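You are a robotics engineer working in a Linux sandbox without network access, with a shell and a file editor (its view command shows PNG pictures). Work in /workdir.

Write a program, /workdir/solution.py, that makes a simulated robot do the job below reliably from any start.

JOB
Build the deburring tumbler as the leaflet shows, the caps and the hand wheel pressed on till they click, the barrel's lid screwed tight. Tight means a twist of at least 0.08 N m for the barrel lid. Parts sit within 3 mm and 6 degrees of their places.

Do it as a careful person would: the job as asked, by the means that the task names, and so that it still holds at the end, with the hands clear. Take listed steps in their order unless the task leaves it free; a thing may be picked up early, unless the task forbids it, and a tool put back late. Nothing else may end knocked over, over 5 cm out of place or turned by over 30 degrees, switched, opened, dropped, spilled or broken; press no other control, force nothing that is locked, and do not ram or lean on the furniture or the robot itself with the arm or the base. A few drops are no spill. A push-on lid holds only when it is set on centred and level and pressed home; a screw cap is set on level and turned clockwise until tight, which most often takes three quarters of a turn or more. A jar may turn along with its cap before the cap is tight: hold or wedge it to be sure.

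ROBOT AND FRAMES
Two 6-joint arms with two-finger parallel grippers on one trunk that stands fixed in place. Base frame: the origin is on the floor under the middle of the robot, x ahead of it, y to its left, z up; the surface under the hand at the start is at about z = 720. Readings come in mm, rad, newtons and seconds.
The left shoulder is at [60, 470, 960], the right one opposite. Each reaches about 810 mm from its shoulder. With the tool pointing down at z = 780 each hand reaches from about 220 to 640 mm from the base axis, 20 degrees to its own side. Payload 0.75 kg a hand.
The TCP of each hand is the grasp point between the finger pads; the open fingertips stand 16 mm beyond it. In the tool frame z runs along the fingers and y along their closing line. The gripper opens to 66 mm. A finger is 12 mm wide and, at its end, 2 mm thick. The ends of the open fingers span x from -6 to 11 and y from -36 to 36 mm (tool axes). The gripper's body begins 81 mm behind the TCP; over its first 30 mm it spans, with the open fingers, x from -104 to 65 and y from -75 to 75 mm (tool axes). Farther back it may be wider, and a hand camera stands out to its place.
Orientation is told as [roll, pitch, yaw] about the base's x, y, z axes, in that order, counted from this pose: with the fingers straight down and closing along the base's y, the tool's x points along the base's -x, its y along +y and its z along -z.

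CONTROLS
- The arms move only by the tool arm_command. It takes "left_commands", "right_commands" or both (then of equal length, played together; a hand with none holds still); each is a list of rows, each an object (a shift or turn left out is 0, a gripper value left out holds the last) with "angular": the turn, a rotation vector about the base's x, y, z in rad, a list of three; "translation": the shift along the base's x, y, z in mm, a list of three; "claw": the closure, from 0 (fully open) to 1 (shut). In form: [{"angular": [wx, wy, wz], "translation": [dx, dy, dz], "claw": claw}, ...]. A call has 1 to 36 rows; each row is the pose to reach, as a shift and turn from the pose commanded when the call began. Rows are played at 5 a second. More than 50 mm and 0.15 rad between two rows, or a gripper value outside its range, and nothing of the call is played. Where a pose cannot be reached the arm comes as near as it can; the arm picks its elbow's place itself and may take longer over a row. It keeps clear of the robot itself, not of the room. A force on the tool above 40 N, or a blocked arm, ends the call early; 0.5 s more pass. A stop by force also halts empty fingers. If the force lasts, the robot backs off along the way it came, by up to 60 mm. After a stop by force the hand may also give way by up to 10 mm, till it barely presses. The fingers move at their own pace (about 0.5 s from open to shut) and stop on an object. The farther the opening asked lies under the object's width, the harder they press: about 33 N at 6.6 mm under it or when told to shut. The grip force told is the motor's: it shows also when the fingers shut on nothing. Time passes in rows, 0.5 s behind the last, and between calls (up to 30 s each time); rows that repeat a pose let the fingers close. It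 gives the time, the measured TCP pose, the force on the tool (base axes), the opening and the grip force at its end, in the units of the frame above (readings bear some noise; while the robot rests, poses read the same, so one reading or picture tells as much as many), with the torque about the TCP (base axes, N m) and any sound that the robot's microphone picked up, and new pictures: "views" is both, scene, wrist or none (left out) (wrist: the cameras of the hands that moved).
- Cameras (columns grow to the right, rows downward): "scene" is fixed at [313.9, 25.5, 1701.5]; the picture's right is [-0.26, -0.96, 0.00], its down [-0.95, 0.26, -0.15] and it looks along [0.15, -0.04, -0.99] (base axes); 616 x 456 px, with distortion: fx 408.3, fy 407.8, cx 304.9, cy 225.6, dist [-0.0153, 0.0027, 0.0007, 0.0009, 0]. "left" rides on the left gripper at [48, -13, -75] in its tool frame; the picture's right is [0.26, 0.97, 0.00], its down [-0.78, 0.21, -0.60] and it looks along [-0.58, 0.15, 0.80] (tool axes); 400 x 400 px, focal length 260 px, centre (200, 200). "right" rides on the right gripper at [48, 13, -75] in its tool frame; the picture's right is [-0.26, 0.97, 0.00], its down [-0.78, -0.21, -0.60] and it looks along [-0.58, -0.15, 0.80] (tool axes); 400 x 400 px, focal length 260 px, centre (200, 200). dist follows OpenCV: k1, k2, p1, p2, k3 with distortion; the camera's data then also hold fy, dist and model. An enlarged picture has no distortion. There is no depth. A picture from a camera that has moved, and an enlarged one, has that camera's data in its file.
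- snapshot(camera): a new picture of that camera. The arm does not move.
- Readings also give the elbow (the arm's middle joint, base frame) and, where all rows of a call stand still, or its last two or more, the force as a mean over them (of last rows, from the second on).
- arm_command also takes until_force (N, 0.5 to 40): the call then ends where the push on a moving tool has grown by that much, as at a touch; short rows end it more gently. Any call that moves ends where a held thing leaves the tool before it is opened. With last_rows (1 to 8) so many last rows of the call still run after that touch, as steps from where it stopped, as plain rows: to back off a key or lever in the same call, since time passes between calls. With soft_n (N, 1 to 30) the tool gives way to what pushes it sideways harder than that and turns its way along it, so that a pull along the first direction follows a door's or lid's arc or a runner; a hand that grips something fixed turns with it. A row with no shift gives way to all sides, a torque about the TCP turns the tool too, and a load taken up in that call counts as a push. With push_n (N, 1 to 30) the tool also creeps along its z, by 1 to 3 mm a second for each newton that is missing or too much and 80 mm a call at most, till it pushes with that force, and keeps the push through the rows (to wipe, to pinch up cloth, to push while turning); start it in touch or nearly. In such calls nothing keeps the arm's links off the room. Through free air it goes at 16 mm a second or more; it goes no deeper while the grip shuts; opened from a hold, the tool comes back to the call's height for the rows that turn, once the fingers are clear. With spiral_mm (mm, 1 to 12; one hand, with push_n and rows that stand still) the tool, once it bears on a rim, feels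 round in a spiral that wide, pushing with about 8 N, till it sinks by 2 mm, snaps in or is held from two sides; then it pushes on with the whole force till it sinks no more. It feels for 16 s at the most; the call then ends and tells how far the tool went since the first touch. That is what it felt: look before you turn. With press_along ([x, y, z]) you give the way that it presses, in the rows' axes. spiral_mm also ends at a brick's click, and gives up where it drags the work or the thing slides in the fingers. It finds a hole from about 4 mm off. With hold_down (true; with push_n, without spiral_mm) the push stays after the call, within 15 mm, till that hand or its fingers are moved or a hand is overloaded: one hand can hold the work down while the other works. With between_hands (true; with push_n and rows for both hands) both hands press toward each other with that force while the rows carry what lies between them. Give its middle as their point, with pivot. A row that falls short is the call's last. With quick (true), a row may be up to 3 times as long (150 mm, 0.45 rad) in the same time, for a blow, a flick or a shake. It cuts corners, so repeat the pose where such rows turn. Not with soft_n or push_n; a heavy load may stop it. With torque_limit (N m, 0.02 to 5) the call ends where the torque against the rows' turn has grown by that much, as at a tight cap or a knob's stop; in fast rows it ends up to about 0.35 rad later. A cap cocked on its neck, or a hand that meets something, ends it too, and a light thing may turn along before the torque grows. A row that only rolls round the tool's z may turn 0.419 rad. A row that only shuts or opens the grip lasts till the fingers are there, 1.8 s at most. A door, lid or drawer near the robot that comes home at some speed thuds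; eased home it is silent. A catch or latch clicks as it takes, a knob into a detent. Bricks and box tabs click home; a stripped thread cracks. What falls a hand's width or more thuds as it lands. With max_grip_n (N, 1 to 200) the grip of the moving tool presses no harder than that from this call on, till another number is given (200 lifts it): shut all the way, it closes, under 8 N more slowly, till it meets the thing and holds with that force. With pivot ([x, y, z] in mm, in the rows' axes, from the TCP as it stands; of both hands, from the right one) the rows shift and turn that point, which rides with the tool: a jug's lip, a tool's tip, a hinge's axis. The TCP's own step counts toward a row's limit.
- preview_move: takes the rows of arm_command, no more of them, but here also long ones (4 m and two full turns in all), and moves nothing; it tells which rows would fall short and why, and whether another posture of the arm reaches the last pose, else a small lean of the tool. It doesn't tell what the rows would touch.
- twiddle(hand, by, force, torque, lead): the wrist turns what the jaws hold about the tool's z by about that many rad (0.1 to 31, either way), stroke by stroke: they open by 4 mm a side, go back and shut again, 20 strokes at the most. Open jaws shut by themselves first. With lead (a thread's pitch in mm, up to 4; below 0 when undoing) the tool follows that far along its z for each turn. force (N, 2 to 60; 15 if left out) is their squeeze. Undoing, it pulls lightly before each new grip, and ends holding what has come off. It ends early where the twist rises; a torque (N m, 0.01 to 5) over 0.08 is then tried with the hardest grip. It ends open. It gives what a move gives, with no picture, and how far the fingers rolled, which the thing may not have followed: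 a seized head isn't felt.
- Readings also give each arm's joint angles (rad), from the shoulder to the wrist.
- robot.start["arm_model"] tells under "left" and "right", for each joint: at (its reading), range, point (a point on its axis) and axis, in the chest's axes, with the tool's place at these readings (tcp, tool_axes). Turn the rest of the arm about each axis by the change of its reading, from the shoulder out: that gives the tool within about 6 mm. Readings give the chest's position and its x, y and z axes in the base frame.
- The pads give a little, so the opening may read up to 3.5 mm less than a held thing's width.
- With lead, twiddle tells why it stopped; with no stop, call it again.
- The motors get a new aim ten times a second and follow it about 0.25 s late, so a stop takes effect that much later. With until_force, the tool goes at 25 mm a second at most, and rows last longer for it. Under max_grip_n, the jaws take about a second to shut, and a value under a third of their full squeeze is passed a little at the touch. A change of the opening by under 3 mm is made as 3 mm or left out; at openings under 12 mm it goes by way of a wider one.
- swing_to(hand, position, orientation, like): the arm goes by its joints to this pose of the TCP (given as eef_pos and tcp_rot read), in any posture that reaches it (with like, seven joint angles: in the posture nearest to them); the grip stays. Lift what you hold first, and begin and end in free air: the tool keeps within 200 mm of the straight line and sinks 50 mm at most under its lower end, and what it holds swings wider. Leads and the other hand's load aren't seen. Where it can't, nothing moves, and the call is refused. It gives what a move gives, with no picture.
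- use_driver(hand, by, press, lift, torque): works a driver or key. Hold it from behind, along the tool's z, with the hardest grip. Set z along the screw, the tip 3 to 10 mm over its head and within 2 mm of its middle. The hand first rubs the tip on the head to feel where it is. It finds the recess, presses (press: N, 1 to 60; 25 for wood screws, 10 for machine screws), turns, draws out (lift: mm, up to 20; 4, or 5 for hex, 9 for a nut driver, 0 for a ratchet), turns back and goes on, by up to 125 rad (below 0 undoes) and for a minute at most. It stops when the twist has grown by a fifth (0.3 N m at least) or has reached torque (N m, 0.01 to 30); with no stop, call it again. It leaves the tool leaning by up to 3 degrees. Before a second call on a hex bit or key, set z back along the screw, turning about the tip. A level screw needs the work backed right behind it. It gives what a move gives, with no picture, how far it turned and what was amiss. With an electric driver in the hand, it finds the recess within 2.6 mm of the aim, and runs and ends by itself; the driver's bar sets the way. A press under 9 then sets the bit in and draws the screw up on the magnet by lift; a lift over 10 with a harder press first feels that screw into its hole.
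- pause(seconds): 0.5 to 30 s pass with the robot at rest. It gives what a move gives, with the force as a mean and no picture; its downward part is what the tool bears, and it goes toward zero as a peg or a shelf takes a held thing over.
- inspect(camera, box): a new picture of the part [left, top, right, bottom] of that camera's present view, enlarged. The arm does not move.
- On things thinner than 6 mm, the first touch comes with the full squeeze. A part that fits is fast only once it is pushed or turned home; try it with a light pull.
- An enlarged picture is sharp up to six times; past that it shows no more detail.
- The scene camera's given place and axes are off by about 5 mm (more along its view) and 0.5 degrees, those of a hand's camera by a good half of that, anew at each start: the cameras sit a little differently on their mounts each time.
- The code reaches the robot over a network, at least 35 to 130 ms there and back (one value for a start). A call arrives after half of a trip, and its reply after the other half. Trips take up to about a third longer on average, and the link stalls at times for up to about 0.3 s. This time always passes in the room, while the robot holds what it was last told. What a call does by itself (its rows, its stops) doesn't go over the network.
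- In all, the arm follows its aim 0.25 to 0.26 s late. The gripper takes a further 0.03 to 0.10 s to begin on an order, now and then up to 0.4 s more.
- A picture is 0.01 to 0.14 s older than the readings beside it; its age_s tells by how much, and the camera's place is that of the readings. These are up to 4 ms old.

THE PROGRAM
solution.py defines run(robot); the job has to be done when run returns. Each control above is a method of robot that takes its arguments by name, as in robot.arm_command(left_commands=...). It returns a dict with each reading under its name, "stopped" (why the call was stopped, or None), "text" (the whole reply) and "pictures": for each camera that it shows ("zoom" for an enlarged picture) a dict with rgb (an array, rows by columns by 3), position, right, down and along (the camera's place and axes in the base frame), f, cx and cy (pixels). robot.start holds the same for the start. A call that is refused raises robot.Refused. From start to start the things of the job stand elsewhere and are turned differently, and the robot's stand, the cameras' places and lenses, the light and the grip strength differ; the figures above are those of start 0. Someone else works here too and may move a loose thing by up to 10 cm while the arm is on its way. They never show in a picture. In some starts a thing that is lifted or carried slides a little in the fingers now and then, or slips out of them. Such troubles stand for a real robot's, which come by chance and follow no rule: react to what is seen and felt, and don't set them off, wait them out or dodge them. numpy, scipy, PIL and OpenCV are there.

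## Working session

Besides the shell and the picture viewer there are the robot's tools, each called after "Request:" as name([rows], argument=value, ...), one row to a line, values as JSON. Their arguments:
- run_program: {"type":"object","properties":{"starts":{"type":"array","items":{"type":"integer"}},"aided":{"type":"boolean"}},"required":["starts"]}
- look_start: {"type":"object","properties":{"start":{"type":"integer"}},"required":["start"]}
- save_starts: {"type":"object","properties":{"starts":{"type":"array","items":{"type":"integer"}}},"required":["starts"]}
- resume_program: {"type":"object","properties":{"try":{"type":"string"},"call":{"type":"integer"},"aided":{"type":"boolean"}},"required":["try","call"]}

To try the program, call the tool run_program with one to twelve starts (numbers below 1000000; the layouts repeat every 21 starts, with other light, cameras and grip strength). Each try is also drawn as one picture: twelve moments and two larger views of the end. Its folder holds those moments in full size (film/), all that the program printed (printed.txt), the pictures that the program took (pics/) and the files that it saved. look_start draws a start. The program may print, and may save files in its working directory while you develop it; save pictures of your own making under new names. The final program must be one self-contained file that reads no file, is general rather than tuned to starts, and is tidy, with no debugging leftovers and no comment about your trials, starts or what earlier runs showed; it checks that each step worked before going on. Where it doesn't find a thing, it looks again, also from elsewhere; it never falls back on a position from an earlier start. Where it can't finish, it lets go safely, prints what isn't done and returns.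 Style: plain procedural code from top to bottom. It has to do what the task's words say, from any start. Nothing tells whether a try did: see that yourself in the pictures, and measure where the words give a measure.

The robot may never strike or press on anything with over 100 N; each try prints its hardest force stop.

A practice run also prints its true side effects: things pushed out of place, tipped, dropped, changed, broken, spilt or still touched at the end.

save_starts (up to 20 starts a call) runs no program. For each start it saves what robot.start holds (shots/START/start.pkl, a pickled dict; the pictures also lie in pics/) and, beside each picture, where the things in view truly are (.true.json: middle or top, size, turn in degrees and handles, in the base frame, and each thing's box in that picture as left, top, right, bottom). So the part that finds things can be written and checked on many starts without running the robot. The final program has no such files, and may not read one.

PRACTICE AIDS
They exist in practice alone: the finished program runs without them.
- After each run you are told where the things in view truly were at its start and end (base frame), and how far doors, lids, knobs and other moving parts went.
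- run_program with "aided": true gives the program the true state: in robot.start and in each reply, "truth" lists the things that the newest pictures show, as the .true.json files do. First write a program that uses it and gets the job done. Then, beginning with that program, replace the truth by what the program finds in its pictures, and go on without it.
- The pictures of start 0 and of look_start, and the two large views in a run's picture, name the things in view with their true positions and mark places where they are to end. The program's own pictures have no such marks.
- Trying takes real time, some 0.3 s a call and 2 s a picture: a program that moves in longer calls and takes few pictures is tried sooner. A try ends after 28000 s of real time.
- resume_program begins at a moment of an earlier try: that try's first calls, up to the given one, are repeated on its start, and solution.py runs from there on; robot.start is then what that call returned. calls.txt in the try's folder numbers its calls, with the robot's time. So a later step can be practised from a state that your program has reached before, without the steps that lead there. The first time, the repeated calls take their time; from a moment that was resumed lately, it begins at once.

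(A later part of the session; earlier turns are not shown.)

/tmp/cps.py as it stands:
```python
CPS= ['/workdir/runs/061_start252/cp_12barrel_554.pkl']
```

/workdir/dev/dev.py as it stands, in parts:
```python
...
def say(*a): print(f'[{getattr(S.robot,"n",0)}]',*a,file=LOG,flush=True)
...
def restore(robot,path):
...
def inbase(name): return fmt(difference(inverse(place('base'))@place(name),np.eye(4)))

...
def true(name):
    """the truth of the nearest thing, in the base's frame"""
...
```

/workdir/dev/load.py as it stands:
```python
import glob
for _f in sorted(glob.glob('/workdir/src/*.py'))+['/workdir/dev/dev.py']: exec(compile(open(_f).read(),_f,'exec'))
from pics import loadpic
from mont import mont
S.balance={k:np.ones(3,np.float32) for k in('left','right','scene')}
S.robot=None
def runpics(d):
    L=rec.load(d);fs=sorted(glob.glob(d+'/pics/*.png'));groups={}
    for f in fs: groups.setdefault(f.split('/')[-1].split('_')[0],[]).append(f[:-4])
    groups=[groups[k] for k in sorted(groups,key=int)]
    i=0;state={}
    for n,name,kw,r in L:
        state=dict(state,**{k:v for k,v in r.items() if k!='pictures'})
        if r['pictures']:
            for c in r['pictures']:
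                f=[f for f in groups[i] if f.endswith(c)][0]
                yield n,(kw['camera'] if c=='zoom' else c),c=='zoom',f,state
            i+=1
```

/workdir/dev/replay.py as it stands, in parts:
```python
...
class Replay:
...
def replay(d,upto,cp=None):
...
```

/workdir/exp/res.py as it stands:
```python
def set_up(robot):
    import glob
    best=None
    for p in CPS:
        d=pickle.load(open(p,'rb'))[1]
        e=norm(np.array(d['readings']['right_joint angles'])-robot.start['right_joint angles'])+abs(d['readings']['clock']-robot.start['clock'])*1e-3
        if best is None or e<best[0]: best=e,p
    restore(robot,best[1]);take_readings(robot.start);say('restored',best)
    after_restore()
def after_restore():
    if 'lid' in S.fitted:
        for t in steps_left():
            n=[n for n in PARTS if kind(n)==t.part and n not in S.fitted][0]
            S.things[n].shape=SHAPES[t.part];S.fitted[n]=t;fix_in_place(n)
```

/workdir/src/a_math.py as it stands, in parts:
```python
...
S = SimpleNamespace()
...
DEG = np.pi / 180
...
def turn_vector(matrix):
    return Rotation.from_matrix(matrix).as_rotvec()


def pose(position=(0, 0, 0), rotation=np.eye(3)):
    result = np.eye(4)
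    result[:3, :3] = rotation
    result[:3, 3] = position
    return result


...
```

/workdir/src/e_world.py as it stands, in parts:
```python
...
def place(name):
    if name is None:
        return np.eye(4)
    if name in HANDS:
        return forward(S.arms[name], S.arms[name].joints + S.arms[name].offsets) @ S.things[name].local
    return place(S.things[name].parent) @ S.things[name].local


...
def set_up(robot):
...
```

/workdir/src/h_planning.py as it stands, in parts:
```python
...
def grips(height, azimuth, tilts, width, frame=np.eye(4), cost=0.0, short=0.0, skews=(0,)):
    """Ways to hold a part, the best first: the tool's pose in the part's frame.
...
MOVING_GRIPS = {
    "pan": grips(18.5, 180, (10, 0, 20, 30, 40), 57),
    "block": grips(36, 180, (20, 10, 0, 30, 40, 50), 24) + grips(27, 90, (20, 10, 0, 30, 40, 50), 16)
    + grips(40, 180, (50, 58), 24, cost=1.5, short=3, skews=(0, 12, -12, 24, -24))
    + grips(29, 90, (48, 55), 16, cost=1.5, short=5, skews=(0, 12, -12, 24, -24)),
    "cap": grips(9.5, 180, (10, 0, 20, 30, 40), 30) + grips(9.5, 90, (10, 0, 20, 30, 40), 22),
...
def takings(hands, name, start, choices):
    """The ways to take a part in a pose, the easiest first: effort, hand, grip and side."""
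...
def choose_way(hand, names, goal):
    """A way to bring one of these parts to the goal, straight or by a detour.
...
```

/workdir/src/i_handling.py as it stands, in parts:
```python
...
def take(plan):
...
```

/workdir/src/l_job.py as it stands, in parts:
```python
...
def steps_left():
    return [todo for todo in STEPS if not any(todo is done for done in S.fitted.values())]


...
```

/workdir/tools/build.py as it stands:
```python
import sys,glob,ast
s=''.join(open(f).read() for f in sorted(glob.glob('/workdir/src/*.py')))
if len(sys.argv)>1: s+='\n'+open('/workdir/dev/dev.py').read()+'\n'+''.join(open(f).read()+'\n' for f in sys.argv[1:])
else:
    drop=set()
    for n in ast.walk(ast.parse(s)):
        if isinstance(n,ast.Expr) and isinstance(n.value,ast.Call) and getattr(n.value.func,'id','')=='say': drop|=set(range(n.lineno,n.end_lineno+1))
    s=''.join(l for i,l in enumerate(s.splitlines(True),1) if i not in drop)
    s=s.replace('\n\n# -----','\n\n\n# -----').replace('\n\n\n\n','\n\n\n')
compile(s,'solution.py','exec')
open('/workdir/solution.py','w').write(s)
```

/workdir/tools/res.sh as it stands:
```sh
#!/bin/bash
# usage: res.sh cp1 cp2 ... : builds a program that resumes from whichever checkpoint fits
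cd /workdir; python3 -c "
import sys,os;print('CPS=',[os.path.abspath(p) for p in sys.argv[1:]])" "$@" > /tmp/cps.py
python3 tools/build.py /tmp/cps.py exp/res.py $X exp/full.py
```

View /workdir/runs/062_start252/film.png

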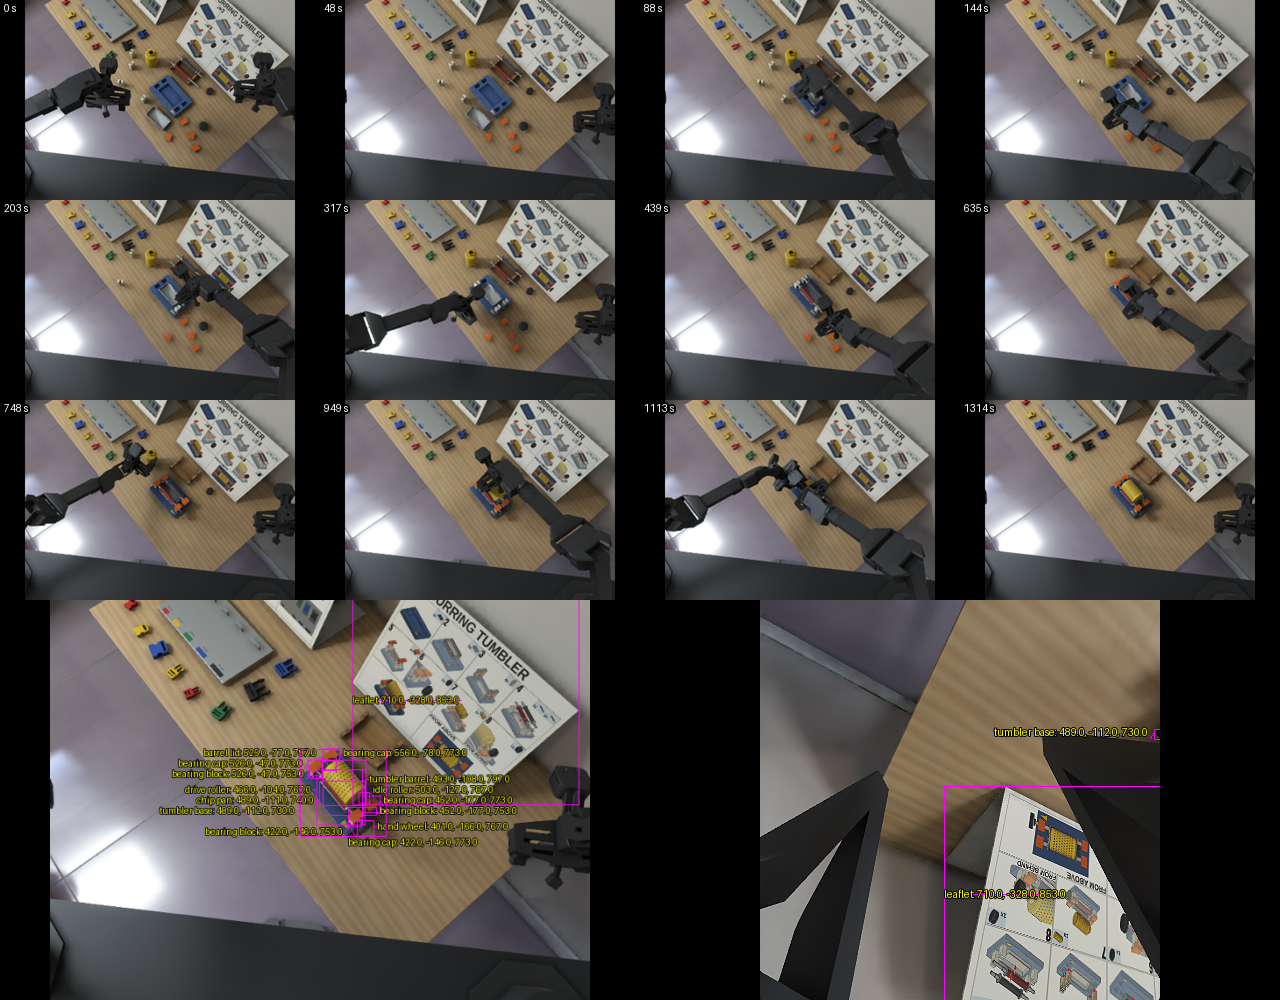

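```bash
cd /workdir && cat > /tmp/t3.py <<'EOF'
exec(open('/workdir/dev/replay.py').read())
d='runs/061_start265'
r=Replay(d,549)
restore(r,d+'/cp_12barrel_549.pkl')
for hand,az in(('right',36),('left',-38)):
  for label,G in (('now',MOVING_GRIPS['barrel']),('s14',grips(78,180,(60,65,70),56,short=14)),('s18',grips(78,180,(60,65,70),56,short=18)),('h80s18',grips(80,180,(60,65,70),56,short=18)),('neck0',grips(92,180,(60,65,70,75),26)),('neck5',grips(92,180,(60,65,70,75),26,short=5)),('neck8',grips(92,180,(60,65,70,75),26,short=8))):
    best=0
    for D in range(750,810):
        p=S.arms[hand].shoulder+D*np.array([np.cos(az*DEG),np.sin(az*DEG),0]);p[2]=place('table')[2,3]
        if takings([hand],'barrel',pose(p),G): best=D
    print(hand,label,best)
print(S.things['right'].local[:3,3],S.things['left'].local[:3,3],turn_vector(S.things['right'].local[:3,:3])/DEG,turn_vector(S.things['left'].local[:3,:3])/DEG)
EOF
python3 /tmp/t3.py 2>&1 | cut -c1-200; ls runs/055_start218/cp_12*; grep -n "barrel" runs/055_start218/dev.txt | grep -v obs | cut -c1-160 | head; python3 - <<'EOF'
import pickle,glob
EOF
grep -h "==== take barrel" runs/05[5-7]*/dev.txt runs/061*/dev.txt | awk '{print $5,$6,$8}' | sort | uniq -c | sort -k2,2 -k4,4n | tr '\n' ';' | cut -c1-1500
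```

```text
right now 775
right s14 779
right s18 783
right h80s18 784
right neck0 771
right neck5 776
right neck8 779
left now 775
left s14 779
left s18 783
left h80s18 784
left neck0 772
left neck5 777
left neck8 780
[ 0. -0. -0.] [-0. -0. -0.] [-0.  0.  0.] [ 0. -0.  0.]
runs/055_start218/cp_12barrel_526.pkl
runs/055_start218/cp_12barrel_539.pkl
runs/055_start218/cp_12barrel_545.pkl
runs/055_start218/cp_12barrel_551.pkl
runs/055_start218/cp_12barrel_557.pkl
runs/055_start218/cp_12barrel_563.pkl
2:[12] barrel [-163.7    19.47   20.  ] 1.7972172968560816
55:[59] survey [('barrel', '[-162.17   11.45   -0.01    0.02    0.09 -114.4 ]'), ('pan', '[ -43.55 -122.16   -0.      0.01    0.01 -177.44]'), ('drive', '[ -79.
397:[526] checkpoint 12barrel_526
398:[526] ==== take barrel left True 56 3.4 [-161.81   11.15   -0.07    0.03    0.07 -114.37]
400:[529] TROUBLE the barrel is not where it was
414:[539] barrel [-214.21  105.9    19.9 ] 1.7951086445190247
416:[539] survey [('barrel', '[-214.77   96.32   -0.09   -0.04    0.03  -84.67]'), ('lid', '[ 114.38  146.63   -0.01    0.01   -0.03 -127.24]')]
417:[539] checkpoint 12barrel_539
418:[539] TROUBLE no grip takes the barrel to its place
432:[545] survey [('barrel', '[-214.94   96.33   -0.08   -0.04    0.03  -84.67]'), ('lid', '[ 114.33  146.67   -0.01    0.01   -0.03 -127.24]')]
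      1 left True 2.9;      7 left True 3.0;      4 left True 3.1;      3 left True 3.2;      1 left True 3.3;      2 left True 3.4;      3 left True 3.5;      2 left True 3.6;      1 left True 4.0;      1 left True 4.8;      2 left True 5.0;      2 left True 5.1;      1 left True 5.3;      1 left True 5.5;      1 right False 1.1;      3 right False 1.2;     11 right False 1.3;     17 right False 1.4;      2 right False 1.5;      1 right False 1.6;      1 right False 2.0;      2 right False 2.9;      2 right True 3.1;      3 right True 3.2;      4 right True 3.3;      1 right False 3.6;      1 right False 3.7;      1 right False 3.8;      1 right True 5.5;      1 right True 8.0;      1 right True 8.1;      1 right True 8.2;
```

```bash
cd /workdir && cat exp/onestep.py; cat > exp/short.py <<'EOF'
MOVING_GRIPS["barrel"] = grips(80, 180, (65, 60, 70), 51, cost=0, short=18)
_put_down=put_down
def put_down(name,spot):
    _put_down(name,spot)
    say('PUT',name,true(name),inbase(name))
    raise SystemExit
EOF
for r in 261 262 263 264; do ls runs/061_start$r/cp_12*; grep "==== take barrel" runs/061_start$r/dev.txt | cut -c1-100; done; cat exp/full.py | head -30
```

```text
def run(robot):
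    set_up(robot)
    try: do_step(steps_left()[0])
    except Trouble as t: say('TROUBLE',t)
runs/061_start261/cp_12barrel_528.pkl
[528] ==== take barrel left True 56 3.0 [-216.36    5.39   -0.04    0.04    0.06  -52.69]
[548] ==== take barrel right False 56 1.4 [ -90.56 -137.32   -0.06    0.02    0.    -91.67]
runs/061_start262/cp_12barrel_562.pkl
[562] ==== take barrel left True 56 3.1 [-243.43    3.96   -0.05   -0.04    0.05  151.38]
[584] ==== take barrel right False 56 1.3 [ -90.18 -137.89    0.02   -0.     -0.02  -90.78]
runs/061_start263/cp_12barrel_528.pkl
[528] ==== take barrel right True 56 3.3 [-144.38   68.74   -0.06    0.04    0.05  -61.27]
[548] ==== take barrel right False 56 1.4 [ -92.5  -140.56    0.21   -0.01   -0.01    7.79]
runs/061_start264/cp_12barrel_628.pkl
[628] ==== take barrel right True 56 8.0 [-185.79   97.73   -0.04   -0.06    0.05 -120.79]
[648] ==== take barrel right False 56 1.4 [ -92.75 -140.74    0.2    -0.01   -0.      7.26]
_run=run
_do_step=do_step
def do_step(todo):
    checkpoint(f"{[s is todo for s in STEPS].index(True):02d}{todo.part}_{S.robot.n}");_do_step(todo)
def run(robot):
    import traceback
    try: _run(rec.Rec(robot))
    except Exception: say(traceback.format_exc());raise
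    say('END',time.process_time())
```

```bash
cd /workdir && cat > exp/short.py <<'EOF'
MOVING_GRIPS["barrel"] = grips(80, 180, (65, 60, 70), 51, cost=0, short=18)
def run(robot):
    set_up(robot)
    try:
        todo=steps_left()[0]
        plan=choose_way('right',['barrel'],place('base')@todo.coming)
        take(plan);say('WIDTH',S.arms[plan.hand].width,true('barrel'));put_down('barrel',plan.goal);say('PUT',true('barrel'),inbase('barrel'))
    except Trouble as t: say('TROUBLE',t)
EOF
X=exp/short.py tools/res.sh runs/061_start264/cp_12barrel_628.pkl runs/061_start262/cp_12barrel_562.pkl runs/061_start261/cp_12barrel_528.pkl
```

```text
(no output)
```

Request:
resume_program(try="061_start264", call=628, aided=true)

```text
start 264: the program ran to its end; ended at 808 s after 13 calls; force stops 0; side effects: none; picture: runs/063_start264/film.png
truly, at the start (base frame, mm): chip pan middle [456.0, 26.0, 730.0], turned -136.0 degrees; bearing block middle [639.0, 122.0, 743.0], turned -109.0 degrees; bearing block middle [520.0, 108.0, 743.0], turned -116.0 degrees; bearing block middle [569.0, -11.0, 743.0], turned -120.0 degrees; bearing block middle [602.0, -37.0, 743.0], turned -127.0 degrees; drive roller middle [554.0, -189.0, 740.0], turned 132.0 degrees; idle roller middle [596.0, -219.0, 740.0], turned 132.0 degrees; tumbler barrel middle [692.0, -47.0, 769.0], turned 76.0 degrees; bearing cap middle [275.0, -171.0, 726.0], turned -164.0 degrees; bearing cap middle [321.0, -104.0, 726.0], turned -148.0 degrees; bearing cap middle [278.0, -244.0, 726.0], turned -167.0 degrees; bearing cap middle [335.0, -158.0, 726.0], turned -140.0 degrees; hand wheel middle [386.0, -227.0, 729.0], turned 66.0 degrees; barrel lid middle [458.0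, -339.0, 727.0], turned 57.0 degrees; tumbler base middle [491.0, -110.0, 730.0], turned -135.0 degrees; roller rest middle [579.0, -200.0, 731.0], turned -138.0 degrees
truly, at the end (base frame, mm): chip pan middle [491.0, -109.0, 740.0], turned -135.0 degrees; bearing block middle [528.0, -44.0, 753.0], turned -135.0 degrees; bearing block middle [558.0, -73.0, 753.0], turned -135.0 degrees; bearing block middle [456.0, -175.0, 753.0], turned -135.0 degrees; bearing block middle [426.0, -146.0, 753.0], turned -135.0 degrees; drive roller middle [469.0, -103.0, 767.0], turned 135.0 degrees; idle roller middle [507.0, -124.0, 767.0], turned 135.0 degrees; tumbler barrel middle [708.0, -38.0, 769.0], turned 87.0 degrees; bearing cap middle [456.0, -175.0, 773.0], turned -135.0 degrees; bearing cap middle [426.0, -146.0, 773.0], turned -135.0 degrees; bearing cap middle [558.0, -73.0, 773.0], turned 45.0 degrees; bearing cap middle [528.0, -44.0, 773.0], turned -135.0 degrees; hand wheel middle [405.0, -166.0, 767.0], turned 135.0 degrees; barrel lid middle [458.0, -339.0, 727.0], turned 57.0 degrees; roller rest middle [580.0, -201.0, 731.0], turned -138.0 degrees; tumbler base middle [491.0, -110.0, 730.0], turned -135.0 degrees
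```

```bash
cd /workdir && grep -v "obs \|in place" runs/063_start264/dev.txt | cut -c1-200 | head -30
```

```text
[628] restored (0.0, '/workdir/runs/061_start264/cp_12barrel_628.pkl')
[628] ==== take barrel right True 51 4.2 [-185.79   97.73   -0.04   -0.06    0.05 -120.79]
[641] TROUBLE the right fingers stopped at 0.0 mm, not at about 51
[641] END 2.815012324
```

```bash
cd /workdir && python3 tools/build.py exp/full.py && diff -r src bak/src_2400 | head -30
```

```text
diff -r src/h_planning.py bak/src_2400/h_planning.py
66,67c66,67
<          "wheel": [(12, 180, 40)], "lid": [(7, 180, 33)], "drive": [(0, 180, 18)], "idle": [(0, 180, 18)],
<          "barrel": [(48, 180, 56), (70, 180, 56), (22, 180, 56)]}
---
>          "wheel": [(12, 180, 40)], "lid": [(7, 180, 33)], "barrel": [(48, 180, 56)], "drive": [(0, 180, 18)],
>          "idle": [(0, 180, 18)]}
152c152
<     result, rolls = [], (0, 10, -10, 20, -20) + ((30, -30, 40, -40) if name == "barrel" else ())
---
>     result = []
155c155
<             effort, side = easiest(hand, name, start, grip.approach, grip.opening, rolls)
---
>             effort, side = easiest(hand, name, start, grip.approach, grip.opening, (0, 10, -10, 20, -20))
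```

Request:
run_program(starts=[273,274,275,276,277,278,279,280,281,282,283,284], aided=true)

```text
start 273: the program ran to its end; ended at 1028 s after 761 calls; force stops 0; side effects: none; picture: runs/064_start273/film.png
truly, at the start (base frame, mm): chip pan middle [379.0, -64.0, 730.0], turned -126.0 degrees; bearing block middle [683.0, 98.0, 743.0], turned -109.0 degrees; bearing block middle [523.0, 125.0, 743.0], turned -179.0 degrees; bearing block middle [619.0, 89.0, 743.0], turned -125.0 degrees; bearing block middle [457.0, 10.0, 743.0], turned -121.0 degrees; drive roller middle [603.0, -161.0, 740.0], turned 140.0 degrees; idle roller middle [648.0, -185.0, 740.0], turned 140.0 degrees; tumbler barrel middle [656.0, -2.0, 769.0], turned 37.0 degrees; bearing cap middle [267.0, -239.0, 726.0], turned -147.0 degrees; bearing cap middle [300.0, -119.0, 726.0], turned -108.0 degrees; bearing cap middle [317.0, -218.0, 726.0], turned -96.0 degrees; bearing cap middle [376.0, -181.0, 726.0], turned -143.0 degrees; hand wheel middle [364.0, -267.0, 729.0], turned 16.0 degrees; barrel lid middle [534.0, -291.0, 727.0], turned 32.0 degrees; tumbler base middle [491.0, -110.0, 730.0], turned -135.0 degrees; roller rest middle [629.0, -169.0, 731.0], turned -130.0 degrees
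truly, at the end (base frame, mm): chip pan middle [490.0, -110.0, 740.0], turned -135.0 degrees; bearing block middle [527.0, -44.0, 753.0], turned -135.0 degrees; bearing block middle [558.0, -74.0, 753.0], turned -135.0 degrees; bearing block middle [425.0, -146.0, 753.0], turned -135.0 degrees; bearing block middle [456.0, -175.0, 753.0], turned -135.0 degrees; drive roller middle [468.0, -102.0, 767.0], turned 135.0 degrees; idle roller middle [507.0, -125.0, 767.0], turned -45.0 degrees; tumbler barrel middle [494.0, -106.0, 797.0], turned 135.0 degrees; bearing cap middle [456.0, -175.0, 773.0], turned 45.0 degrees; bearing cap middle [425.0, -146.0, 773.0], turned -135.0 degrees; bearing cap middle [527.0, -44.0, 773.0], turned 45.0 degrees; bearing cap middle [558.0, -74.0, 773.0], turned -135.0 degrees; hand wheel middle [405.0, -165.0, 767.0], turned -45.0 degrees; barrel lid middle [526.0, -75.0, 797.0], turned 135.0 degrees; leaflet middle [710.0, -328.0, 853.0], turned -135.0 degrees; tumbler base middle [491.0, -110.0, 730.0], turned -135.0 degrees
The tumbler is built.

start 274: the program ran to its end; ended at 1096 s after 796 calls; force stops 0; side effects: none; picture: runs/064_start274/film.png
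truly, at the start (base frame, mm): chip pan middle [417.0, -24.0, 730.0], turned -139.0 degrees; bearing block middle [493.0, 60.0, 743.0], turned -160.0 degrees; bearing block middle [559.0, 113.0, 743.0], turned -155.0 degrees; bearing block middle [637.0, 132.0, 743.0], turned -101.0 degrees; bearing block middle [538.0, 42.0, 743.0], turned -110.0 degrees; drive roller middle [602.0, -129.0, 740.0], turned 135.0 degrees; idle roller middle [645.0, -157.0, 740.0], turned 135.0 degrees; tumbler barrel middle [628.0, 3.0, 769.0], turned 65.0 degrees; bearing cap middle [288.0, -267.0, 726.0], turned -162.0 degrees; bearing cap middle [324.0, -89.0, 726.0], turned -145.0 degrees; bearing cap middle [239.0, -137.0, 726.0], turned -129.0 degrees; bearing cap middle [331.0, -206.0, 726.0], turned -167.0 degrees; hand wheel middle [390.0, -230.0, 729.0], turned 65.0 degrees; barrel lid middle [475.0, -296.0, 727.0], turned 62.0 degrees; tumbler base middle [491.0, -110.0, 730.0], turned -135.0 degrees; leaflet middle [669.0, -332.0, 853.0], turned -137.0 degrees
truly, at the end (base frame, mm): chip pan middle [491.0, -109.0, 740.0], turned -135.0 degrees; bearing block middle [557.0, -74.0, 753.0], turned -135.0 degrees; bearing block middle [527.0, -44.0, 753.0], turned -135.0 degrees; bearing block middle [425.0, -146.0, 753.0], turned -135.0 degrees; bearing block middle [456.0, -176.0, 753.0], turned -135.0 degrees; drive roller middle [468.0, -103.0, 767.0], turned 135.0 degrees; idle roller middle [506.0, -125.0, 767.0], turned 135.0 degrees; tumbler barrel middle [494.0, -106.0, 797.0], turned -45.0 degrees; bearing cap middle [557.0, -74.0, 773.0], turned 45.0 degrees; bearing cap middle [456.0, -176.0, 773.0], turned -135.0 degrees; bearing cap middle [425.0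, -146.0, 773.0], turned 45.0 degrees; bearing cap middle [527.0, -44.0, 773.0], turned -135.0 degrees; hand wheel middle [405.0, -166.0, 767.0], turned 135.0 degrees; barrel lid middle [526.0, -75.0, 797.0], turned 135.0 degrees; leaflet middle [669.0, -332.0, 853.0], turned -137.0 degrees; tumbler base middle [491.0, -110.0, 730.0], turned -135.0 degrees
Trouble: the left arm did not get there: stopped in row 6 (left hand): the held thing left the tool; the commanded pose is now the measured one
The barrel was not put back: it has slipped out of the fingers
Trouble: the lid is not where it was
The tumbler is built.

start 275: the program ran to its end; ended at 1156 s after 869 calls; force stops 0; side effects: none; picture: runs/064_start275/film.png
truly, at the start (base frame, mm): chip pan middle [447.0, 34.0, 730.0], turned -132.0 degrees; bearing block middle [553.0, 174.0, 743.0], turned -95.0 degrees; bearing block middle [511.0, 107.0, 743.0], turned -152.0 degrees; bearing block middle [602.0, 86.0, 743.0], turned -123.0 degrees; bearing block middle [557.0, 53.0, 743.0], turned -154.0 degrees; drive roller middle [624.0, -113.0, 740.0], turned 134.0 degrees; idle roller middle [667.0, -142.0, 740.0], turned 134.0 degrees; tumbler barrel middle [611.0, -21.0, 769.0], turned 23.0 degrees; bearing cap middle [249.0, -185.0, 726.0], turned -130.0 degrees; bearing cap middle [268.0, -125.0, 726.0], turned -130.0 degrees; bearing cap middle [352.0, -59.0, 726.0], turned -165.0 degrees; bearing cap middle [305.0, -105.0, 726.0], turned -134.0 degrees; hand wheel middle [350.0, -253.0, 729.0], turned 40.0 degrees; barrel lid middle [439.0, -277.0, 727.0], turned 7.0 degrees; tumbler base middle [491.0, -110.0, 730.0], turned -135.0 degrees; leaflet middle [710.0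, -328.0, 853.0], turned -135.0 degrees
truly, at the end (base frame, mm): chip pan middle [491.0, -109.0, 740.0], turned -135.0 degrees; bearing block middle [557.0, -74.0, 753.0], turned -135.0 degrees; bearing block middle [527.0, -44.0, 753.0], turned -135.0 degrees; bearing block middle [425.0, -146.0, 753.0], turned -135.0 degrees; bearing block middle [456.0, -176.0, 753.0], turned -135.0 degrees; drive roller middle [468.0, -102.0, 767.0], turned 135.0 degrees; idle roller middle [506.0, -126.0, 767.0], turned 135.0 degrees; tumbler barrel middle [495.0, -106.0, 797.0], turned 135.0 degrees; bearing cap middle [557.0, -74.0, 773.0], turned -135.0 degrees; bearing cap middle [425.0, -146.0, 773.0], turned 45.0 degrees; bearing cap middle [527.0, -44.0, 773.0], turned -135.0 degrees; bearing cap middle [456.0, -176.0, 773.0], turned -135.0 degrees; hand wheel middle [405.0, -165.0, 767.0], turned 135.0 degrees; barrel lid middle [527.0, -75.0, 797.0], turned 135.0 degrees; leaflet middle [710.0, -328.0, 853.0], turned -135.0 degrees; tumbler base middle [491.0, -110.0, 730.0], turned -135.0 degrees
Trouble: the block 3 has slid in the fingers
Trouble: the right arm did not get there: stopped in row 9 (right hand): the held thing left the tool; the commanded pose is now the measured one
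The barrel was not put back: it has slipped out of the fingers
The tumbler is built.

start 276: the program ran to its end; ended at 961 s after 725 calls; force stops 0; side effects: none; picture: runs/064_start276/film.png
truly, at the start (base frame, mm): chip pan middle [430.0, -8.0, 730.0], turned -131.0 degrees; bearing block middle [564.0, 188.0, 743.0], turned -124.0 degrees; bearing block middle [559.0, 124.0, 743.0], turned -124.0 degrees; bearing block middle [494.0, 49.0, 743.0], turned -128.0 degrees; bearing block middle [515.0, 82.0, 743.0], turned -104.0 degrees; drive roller middle [583.0, -188.0, 740.0], turned 138.0 degrees; idle roller middle [627.0, -213.0, 740.0], turned 138.0 degrees; tumbler barrel middle [668.0, -62.0, 769.0], turned 80.0 degrees; bearing cap middle [241.0, -203.0, 726.0], turned -177.0 degrees; bearing cap middle [333.0, -40.0, 726.0], turned -140.0 degrees; bearing cap middle [291.0, -82.0, 726.0], turned -125.0 degrees; bearing cap middle [335.0, -110.0, 726.0], turned -161.0 degrees; hand wheel middle [386.0, -250.0, 729.0], turned 21.0 degrees; barrel lid middle [346.0, -298.0, 727.0], turned 53.0 degrees; tumbler base middle [491.0, -110.0, 730.0], turned -135.0 degrees; buckle prong middle [672.0, 205.0, 726.0], turned -122.0 degrees
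truly, at the end (base frame, mm): chip pan middle [491.0, -109.0, 740.0], turned -135.0 degrees; bearing block middle [558.0, -74.0, 753.0], turned -135.0 degrees; bearing block middle [456.0, -175.0, 753.0], turned -135.0 degrees; bearing block middle [426.0, -145.0, 753.0], turned -135.0 degrees; bearing block middle [527.0, -43.0, 753.0], turned -135.0 degrees; drive roller middle [469.0, -101.0, 767.0], turned 135.0 degrees; idle roller middle [507.0, -124.0, 767.0], turned -45.0 degrees; tumbler barrel middle [496.0, -104.0, 797.0], turned -45.0 degrees; bearing cap middle [527.0, -43.0, 773.0], turned 45.0 degrees; bearing cap middle [426.0, -145.0, 773.0], turned -135.0 degrees; bearing cap middle [456.0, -175.0, 773.0], turned -135.0 degrees; bearing cap middle [558.0, -74.0, 773.0], turned -135.0 degrees; hand wheel middle [406.0, -164.0, 767.0], turned 135.0 degrees; barrel lid middle [528.0, -72.0, 797.0], turned 135.0 degrees; leaflet middle [710.0, -328.0, 853.0], turned -135.0 degrees; tumbler base middle [491.0, -110.0, 730.0], turned -135.0 degrees
The tumbler is built.

start 277: the program ran to its end; ended at 1020 s after 783 calls; force stops 0; side effects: none; picture: runs/064_start277/film.png
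truly, at the start (base frame, mm): chip pan middle [360.0, -35.0, 730.0], turned -137.0 degrees; bearing block middle [620.0, 134.0, 743.0], turned -154.0 degrees; bearing block middle [493.0, 90.0, 743.0], turned -117.0 degrees; bearing block middle [579.0, 100.0, 743.0], turned -120.0 degrees; bearing block middle [550.0, 56.0, 743.0], turned -107.0 degrees; drive roller middle [629.0, -131.0, 740.0], turned 139.0 degrees; idle roller middle [674.0, -155.0, 740.0], turned 139.0 degrees; tumbler barrel middle [634.0, 6.0, 769.0], turned 59.0 degrees; bearing cap middle [288.0, -260.0, 726.0], turned -151.0 degrees; bearing cap middle [291.0, -114.0, 726.0], turned -119.0 degrees; bearing cap middle [298.0, -197.0, 726.0], turned -99.0 degrees; bearing cap middle [385.0, -202.0, 726.0], turned -131.0 degrees; hand wheel middle [543.0, -256.0, 729.0], turned 56.0 degrees; barrel lid middle [419.0, -288.0, 727.0], turned 34.0 degrees; tumbler base middle [491.0, -110.0, 730.0], turned -135.0 degrees; leaflet middle [703.0, -325.0, 853.0], turned -136.0 degrees
truly, at the end (base frame, mm): chip pan middle [491.0, -108.0, 740.0], turned -135.0 degrees; bearing block middle [456.0, -176.0, 753.0], turned -135.0 degrees; bearing block middle [558.0, -74.0, 753.0], turned -135.0 degrees; bearing block middle [527.0, -44.0, 753.0], turned -135.0 degrees; bearing block middle [425.0, -145.0, 753.0], turned -135.0 degrees; drive roller middle [468.0, -102.0, 767.0], turned 135.0 degrees; idle roller middle [506.0, -125.0, 767.0], turned -45.0 degrees; tumbler barrel middle [496.0, -105.0, 797.0], turned -45.0 degrees; bearing cap middle [527.0, -44.0, 773.0], turned 45.0 degrees; bearing cap middle [425.0, -145.0, 773.0], turned -135.0 degrees; bearing cap middle [456.0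, -176.0, 773.0], turned -135.0 degrees; bearing cap middle [558.0, -74.0, 773.0], turned -135.0 degrees; hand wheel middle [405.0, -165.0, 767.0], turned -45.0 degrees; barrel lid middle [528.0, -73.0, 797.0], turned 135.0 degrees; leaflet middle [703.0, -325.0, 853.0], turned -136.0 degrees; tumbler base middle [491.0, -110.0, 730.0], turned -135.0 degrees
The tumbler is built.

start 278: the program ran to its end; ended at 1041 s after 775 calls; force stops 0; side effects: none; picture: runs/064_start278/film.png
truly, at the start (base frame, mm): chip pan middle [426.0, 12.0, 730.0], turned -134.0 degrees; bearing block middle [562.0, 150.0, 743.0], turned -115.0 degrees; bearing block middle [519.0, 102.0, 743.0], turned -143.0 degrees; bearing block middle [601.0, 116.0, 743.0], turned -137.0 degrees; bearing block middle [541.0, 60.0, 743.0], turned -129.0 degrees; drive roller middle [587.0, -166.0, 740.0], turned 137.0 degrees; idle roller middle [631.0, -192.0, 740.0], turned 137.0 degrees; tumbler barrel middle [658.0, 15.0, 769.0], turned 77.0 degrees; bearing cap middle [244.0, -158.0, 726.0], turned -144.0 degrees; bearing cap middle [282.0, -89.0, 726.0], turned -124.0 degrees; bearing cap middle [326.0, -209.0, 726.0], turned -115.0 degrees; bearing cap middle [346.0, -128.0, 726.0], turned -148.0 degrees; hand wheel middle [499.0, -274.0, 729.0], turned 75.0 degrees; barrel lid middle [349.0, -287.0, 727.0], turned 76.0 degrees; tumbler base middle [491.0, -110.0, 730.0], turned -135.0 degrees; buckle prong middle [672.0, 205.0, 726.0], turned -122.0 degrees
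truly, at the end (base frame, mm): chip pan middle [491.0, -109.0, 740.0], turned -135.0 degrees; bearing block middle [558.0, -74.0, 753.0], turned -135.0 degrees; bearing block middle [527.0, -43.0, 753.0], turned -135.0 degrees; bearing block middle [425.0, -145.0, 753.0], turned -135.0 degrees; bearing block middle [456.0, -176.0, 753.0], turned -135.0 degrees; drive roller middle [469.0, -101.0, 767.0], turned 135.0 degrees; idle roller middle [506.0, -125.0, 767.0], turned -45.0 degrees; tumbler barrel middle [494.0, -106.0, 797.0], turned -45.0 degrees; bearing cap middle [456.0, -176.0, 773.0], turned 45.0 degrees; bearing cap middle [425.0, -145.0, 773.0], turned -135.0 degrees; bearing cap middle [558.0, -74.0, 773.0], turned 45.0 degrees; bearing cap middle [527.0, -43.0, 773.0], turned -135.0 degrees; hand wheel middle [406.0, -164.0, 767.0], turned 135.0 degrees; barrel lid middle [526.0, -74.0, 797.0], turned 135.0 degrees; leaflet middle [684.0, -344.0, 853.0], turned -134.0 degrees; tumbler base middle [491.0, -110.0, 730.0], turned -135.0 degrees
The tumbler is built.

start 279: the program ran to its end; ended at 974 s after 758 calls; force stops 0; side effects: none; picture: runs/064_start279/film.png
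truly, at the start (base frame, mm): chip pan middle [417.0, -20.0, 730.0], turned -123.0 degrees; bearing block middle [522.0, 30.0, 743.0], turned -127.0 degrees; bearing block middle [533.0, 121.0, 743.0], turned -133.0 degrees; bearing block middle [623.0, 96.0, 743.0], turned -122.0 degrees; bearing block middle [583.0, -9.0, 743.0], turned -129.0 degrees; drive roller middle [566.0, -196.0, 740.0], turned 140.0 degrees; idle roller middle [611.0, -221.0, 740.0], turned 140.0 degrees; tumbler barrel middle [649.0, -44.0, 769.0], turned 34.0 degrees; bearing cap middle [252.0, -231.0, 726.0], turned -123.0 degrees; bearing cap middle [349.0, -80.0, 726.0], turned -97.0 degrees; bearing cap middle [313.0, -193.0, 726.0], turned -141.0 degrees; bearing cap middle [346.0, -149.0, 726.0], turned -168.0 degrees; hand wheel middle [396.0, -236.0, 729.0], turned 59.0 degrees; barrel lid middle [344.0, -277.0, 727.0], turned 71.0 degrees; tumbler base middle [491.0, -110.0, 730.0], turned -135.0 degrees; roller rest middle [592.0, -204.0, 731.0], turned -130.0 degrees
truly, at the end (base frame, mm): chip pan middle [491.0, -109.0, 740.0], turned -135.0 degrees; bearing block middle [527.0, -44.0, 753.0], turned -135.0 degrees; bearing block middle [557.0, -74.0, 753.0], turned -135.0 degrees; bearing block middle [455.0, -176.0, 753.0], turned -135.0 degrees; bearing block middle [425.0, -145.0, 753.0], turned -135.0 degrees; drive roller middle [468.0, -102.0, 767.0], turned 135.0 degrees; idle roller middle [506.0, -126.0, 767.0], turned 135.0 degrees; tumbler barrel middle [495.0, -106.0, 797.0], turned 135.0 degrees; bearing cap middle [455.0, -176.0, 773.0], turned -135.0 degrees; bearing cap middle [425.0, -145.0, 773.0], turned -135.0 degrees; bearing cap middle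 [557.0, -74.0, 773.0], turned -135.0 degrees; bearing cap middle [527.0, -44.0, 773.0], turned -135.0 degrees; hand wheel middle [405.0, -165.0, 767.0], turned 135.0 degrees; barrel lid middle [527.0, -74.0, 797.0], turned 135.0 degrees; leaflet middle [710.0, -328.0, 853.0], turned -135.0 degrees; roller rest middle [592.0, -204.0, 731.0], turned -130.0 degrees
The tumbler is built.

start 280: the program ran to its end; ended at 1030 s after 753 calls; force stops 0; side effects: none; picture: runs/064_start280/film.png
truly, at the start (base frame, mm): chip pan middle [427.0, 27.0, 730.0], turned -140.0 degrees; bearing block middle [595.0, 145.0, 743.0], turned -112.0 degrees; bearing block middle [539.0, 115.0, 743.0], turned -132.0 degrees; bearing block middle [637.0, 100.0, 743.0], turned -150.0 degrees; bearing block middle [584.0, 45.0, 743.0], turned -135.0 degrees; drive roller middle [563.0, -203.0, 740.0], turned 149.0 degrees; idle roller middle [611.0, -219.0, 740.0], turned 149.0 degrees; tumbler barrel middle [662.0, -75.0, 769.0], turned 22.0 degrees; bearing cap middle [266.0, -222.0, 726.0], turned -143.0 degrees; bearing cap middle [363.0, -75.0, 726.0], turned -118.0 degrees; bearing cap middle [290.0, -179.0, 726.0], turned -160.0 degrees; bearing cap middle [331.0, -208.0, 726.0], turned -142.0 degrees; hand wheel middle [375.0, -259.0, 729.0], turned 55.0 degrees; barrel lid middle [400.0, -333.0, 727.0], turned 34.0 degrees; tumbler base middle [491.0, -110.0, 730.0], turned -135.0 degrees; roller rest middle [589.0, -206.0, 731.0], turned -121.0 degrees
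truly, at the end (base frame, mm): chip pan middle [491.0, -109.0, 740.0], turned -135.0 degrees; bearing block middle [456.0, -176.0, 753.0], turned -135.0 degrees; bearing block middle [557.0, -74.0, 753.0], turned -135.0 degrees; bearing block middle [527.0, -44.0, 753.0], turned -135.0 degrees; bearing block middle [425.0, -146.0, 753.0], turned -135.0 degrees; drive roller middle [469.0, -102.0, 767.0], turned 135.0 degrees; idle roller middle [507.0, -125.0, 767.0], turned -45.0 degrees; tumbler barrel middle [495.0, -107.0, 797.0], turned 135.0 degrees; bearing cap middle [527.0, -44.0, 773.0], turned 45.0 degrees; bearing cap middle [425.0, -146.0, 773.0], turned -135.0 degrees; bearing cap middle [456.0, -176.0, 773.0], turned -135.0 degrees; bearing cap middle [557.0, -74.0, 773.0], turned -135.0 degrees; hand wheel middle [406.0, -165.0, 767.0], turned 135.0 degrees; barrel lid middle [526.0, -75.0, 797.0], turned 135.0 degrees; roller rest middle [590.0, -206.0, 731.0], turned -121.0 degrees; leaflet middle [710.0, -328.0, 853.0], turned -135.0 degrees
Trouble: the lid is not where it was
The tumbler is built.

start 281: the program ran to its end; ended at 1148 s after 852 calls; force stops 0; side effects: none; picture: runs/064_start281/film.png
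truly, at the start (base frame, mm): chip pan middle [436.0, 8.0, 730.0], turned -133.0 degrees; bearing block middle [599.0, 143.0, 743.0], turned -146.0 degrees; bearing block middle [481.0, 91.0, 743.0], turned -134.0 degrees; bearing block middle [543.0, 134.0, 743.0], turned -161.0 degrees; bearing block middle [584.0, 78.0, 743.0], turned -155.0 degrees; drive roller middle [607.0, -130.0, 740.0], turned 137.0 degrees; idle roller middle [652.0, -156.0, 740.0], turned 137.0 degrees; tumbler barrel middle [614.0, -3.0, 769.0], turned 31.0 degrees; bearing cap middle [242.0, -186.0, 726.0], turned -140.0 degrees; bearing cap middle [343.0, -42.0, 726.0], turned -150.0 degrees; bearing cap middle [390.0, -309.0, 726.0], turned -119.0 degrees; bearing cap middle [330.0, -153.0, 726.0], turned -155.0 degrees; hand wheel middle [377.0, -240.0, 729.0], turned 27.0 degrees; barrel lid middle [514.0, -294.0, 727.0], turned 31.0 degrees; tumbler base middle [491.0, -110.0, 730.0], turned -135.0 degrees; roller rest middle [633.0, -138.0, 731.0], turned -133.0 degrees
truly, at the end (base frame, mm): chip pan middle [491.0, -109.0, 740.0], turned -135.0 degrees; bearing block middle [456.0, -176.0, 753.0], turned -135.0 degrees; bearing block middle [558.0, -74.0, 753.0], turned -135.0 degrees; bearing block middle [527.0, -44.0, 753.0], turned -135.0 degrees; bearing block middle [425.0, -146.0, 753.0], turned -135.0 degrees; drive roller middle [468.0, -102.0, 767.0], turned 135.0 degrees; idle roller middle [506.0, -126.0, 767.0], turned 135.0 degrees; tumbler barrel middle [496.0, -105.0, 797.0], turned 135.0 degrees; bearing cap middle [456.0, -176.0, 773.0], turned 45.0 degrees; bearing cap middle [425.0, -146.0, 773.0], turned -135.0 degrees; bearing cap middle [558.0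, -74.0, 773.0], turned 45.0 degrees; bearing cap middle [527.0, -44.0, 773.0], turned -135.0 degrees; hand wheel middle [405.0, -165.0, 767.0], turned 135.0 degrees; barrel lid middle [528.0, -74.0, 797.0], turned 135.0 degrees; leaflet middle [699.0, -324.0, 853.0], turned -136.0 degrees; tumbler base middle [491.0, -110.0, 730.0], turned -135.0 degrees
Trouble: the cap 4 is not where it was
Trouble: the left arm did not get there: stopped in row 5 (left hand): the held thing left the tool; the commanded pose is now the measured one
The tumbler is built.

start 282: the program ran to its end; ended at 1025 s after 760 calls; force stops 0; side effects: none; picture: runs/064_start282/film.png
truly, at the start (base frame, mm): chip pan middle [375.0, -38.0, 730.0], turned -149.0 degrees; bearing block middle [568.0, 115.0, 743.0], turned -160.0 degrees; bearing block middle [455.0, 80.0, 743.0], turned -139.0 degrees; bearing block middle [546.0, 16.0, 743.0], turned -127.0 degrees; bearing block middle [628.0, -33.0, 743.0], turned -157.0 degrees; drive roller middle [603.0, -135.0, 740.0], turned 131.0 degrees; idle roller middle [643.0, -166.0, 740.0], turned 131.0 degrees; tumbler barrel middle [648.0, 40.0, 769.0], turned 35.0 degrees; bearing cap middle [243.0, -228.0, 726.0], turned -135.0 degrees; bearing cap middle [261.0, -119.0, 726.0], turned -92.0 degrees; bearing cap middle [314.0, -274.0, 726.0], turned -122.0 degrees; bearing cap middle [348.0, -176.0, 726.0], turned -150.0 degrees; hand wheel middle [398.0, -236.0, 729.0], turned 65.0 degrees; barrel lid middle [396.0, -336.0, 727.0], turned 32.0 degrees; tumbler base middle [491.0, -110.0, 730.0], turned -135.0 degrees; roller rest middle [627.0, -147.0, 731.0], turned -139.0 degrees
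truly, at the end (base frame, mm): chip pan middle [491.0, -109.0, 740.0], turned -135.0 degrees; bearing block middle [527.0, -43.0, 753.0], turned -135.0 degrees; bearing block middle [557.0, -74.0, 753.0], turned -135.0 degrees; bearing block middle [456.0, -176.0, 753.0], turned -135.0 degrees; bearing block middle [426.0, -145.0, 753.0], turned -135.0 degrees; drive roller middle [469.0, -102.0, 767.0], turned 135.0 degrees; idle roller middle [506.0, -125.0, 767.0], turned -45.0 degrees; tumbler barrel middle [496.0, -105.0, 797.0], turned 135.0 degrees; bearing cap middle [456.0, -176.0, 773.0], turned 45.0 degrees; bearing cap middle [426.0, -145.0, 773.0], turned -135.0 degrees; bearing cap middle [557.0, -74.0, 773.0], turned 45.0 degrees; bearing cap middle [527.0, -43.0, 773.0], turned -135.0 degrees; hand wheel middle [405.0, -165.0, 767.0], turned 135.0 degrees; barrel lid middle [527.0, -74.0, 797.0], turned 135.0 degrees; tumbler base middle [491.0, -110.0, 730.0], turned -135.0 degrees; leaflet middle [724.0, -294.0, 853.0], turned -136.0 degrees
The tumbler is built.

start 283: the program ran to its end; ended at 1045 s after 790 calls; force stops 0; side effects: none; picture: runs/064_start283/film.png
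truly, at the start (base frame, mm): chip pan middle [379.0, -39.0, 730.0], turned -122.0 degrees; bearing block middle [468.0, 96.0, 743.0], turned -137.0 degrees; bearing block middle [593.0, 14.0, 743.0], turned -158.0 degrees; bearing block middle [551.0, 114.0, 743.0], turned -90.0 degrees; bearing block middle [507.0, 73.0, 743.0], turned -108.0 degrees; drive roller middle [617.0, -143.0, 740.0], turned 126.0 degrees; idle roller middle [656.0, -177.0, 740.0], turned 126.0 degrees; tumbler barrel middle [666.0, 59.0, 769.0], turned 63.0 degrees; bearing cap middle [232.0, -142.0, 726.0], turned -141.0 degrees; bearing cap middle [276.0, -111.0, 726.0], turned -127.0 degrees; bearing cap middle [366.0, -222.0, 726.0], turned -155.0 degrees; bearing cap middle [343.0, -149.0, 726.0], turned -128.0 degrees; hand wheel middle [485.0, -251.0, 729.0], turned 44.0 degrees; barrel lid middle [381.0, -330.0, 727.0], turned 28.0 degrees; tumbler base middle [491.0, -110.0, 730.0], turned -135.0 degrees; leaflet middle [710.0, -328.0, 853.0], turned -135.0 degrees
truly, at the end (base frame, mm): chip pan middle [491.0, -109.0, 740.0], turned -135.0 degrees; bearing block middle [557.0, -74.0, 753.0], turned -135.0 degrees; bearing block middle [425.0, -146.0, 753.0], turned -135.0 degrees; bearing block middle [456.0, -176.0, 753.0], turned -135.0 degrees; bearing block middle [527.0, -44.0, 753.0], turned -135.0 degrees; drive roller middle [468.0, -102.0, 767.0], turned 135.0 degrees; idle roller middle [507.0, -125.0, 767.0], turned -45.0 degrees; tumbler barrel middle [495.0, -106.0, 797.0], turned 135.0 degrees; bearing cap middle [425.0, -146.0, 773.0], turned 45.0 degrees; bearing cap middle [456.0, -176.0, 773.0], turned -135.0 degrees; bearing cap middle [557.0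, -74.0, 773.0], turned -135.0 degrees; bearing cap middle [527.0, -44.0, 773.0], turned -135.0 degrees; hand wheel middle [405.0, -165.0, 767.0], turned 135.0 degrees; barrel lid middle [527.0, -74.0, 797.0], turned 135.0 degrees; leaflet middle [710.0, -328.0, 853.0], turned -135.0 degrees; tumbler base middle [491.0, -110.0, 730.0], turned -135.0 degrees
The tumbler is built.

start 284: the program ran to its end; ended at 1067 s after 778 calls; force stops 0; side effects: none; picture: runs/064_start284/film.png
truly, at the start (base frame, mm): chip pan middle [418.0, 5.0, 730.0], turned -124.0 degrees; bearing block middle [480.0, 73.0, 743.0], turned -101.0 degrees; bearing block middle [549.0, 118.0, 743.0], turned -135.0 degrees; bearing block middle [588.0, 93.0, 743.0], turned -111.0 degrees; bearing block middle [524.0, 25.0, 743.0], turned -136.0 degrees; drive roller middle [568.0, -199.0, 740.0], turned 144.0 degrees; idle roller middle [615.0, -220.0, 740.0], turned 144.0 degrees; tumbler barrel middle [642.0, -56.0, 769.0], turned 16.0 degrees; bearing cap middle [336.0, -76.0, 726.0], turned -165.0 degrees; bearing cap middle [269.0, -134.0, 726.0], turned -156.0 degrees; bearing cap middle [406.0, -213.0, 726.0], turned -160.0 degrees; bearing cap middle [312.0, -179.0, 726.0], turned -124.0 degrees; hand wheel middle [353.0, -254.0, 729.0], turned 36.0 degrees; barrel lid middle [439.0, -292.0, 727.0], turned 73.0 degrees; tumbler base middle [491.0, -110.0, 730.0], turned -135.0 degrees; roller rest middle [594.0, -205.0, 731.0], turned -126.0 degrees
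truly, at the end (base frame, mm): chip pan middle [491.0, -109.0, 740.0], turned -135.0 degrees; bearing block middle [558.0, -74.0, 753.0], turned -135.0 degrees; bearing block middle [527.0, -43.0, 753.0], turned -135.0 degrees; bearing block middle [456.0, -176.0, 753.0], turned -135.0 degrees; bearing block middle [426.0, -145.0, 753.0], turned -135.0 degrees; drive roller middle [468.0, -102.0, 767.0], turned 135.0 degrees; idle roller middle [507.0, -125.0, 767.0], turned 135.0 degrees; tumbler barrel middle [495.0, -106.0, 797.0], turned 135.0 degrees; bearing cap middle [456.0, -176.0, 773.0], turned -135.0 degrees; bearing cap middle [426.0, -145.0, 773.0], turned 45.0 degrees; bearing cap middle [558.0, -74.0, 773.0], turned -135.0 degrees; bearing cap middle [527.0, -43.0, 773.0], turned -135.0 degrees; hand wheel middle [405.0, -165.0, 767.0], turned 135.0 degrees; barrel lid middle [527.0, -75.0, 797.0], turned 135.0 degrees; roller rest middle [594.0, -205.0, 731.0], turned -126.0 degrees; leaflet middle [710.0, -328.0, 853.0], turned -135.0 degrees
Trouble: the cap 2 is not between the fingers
The tumbler is built.
```

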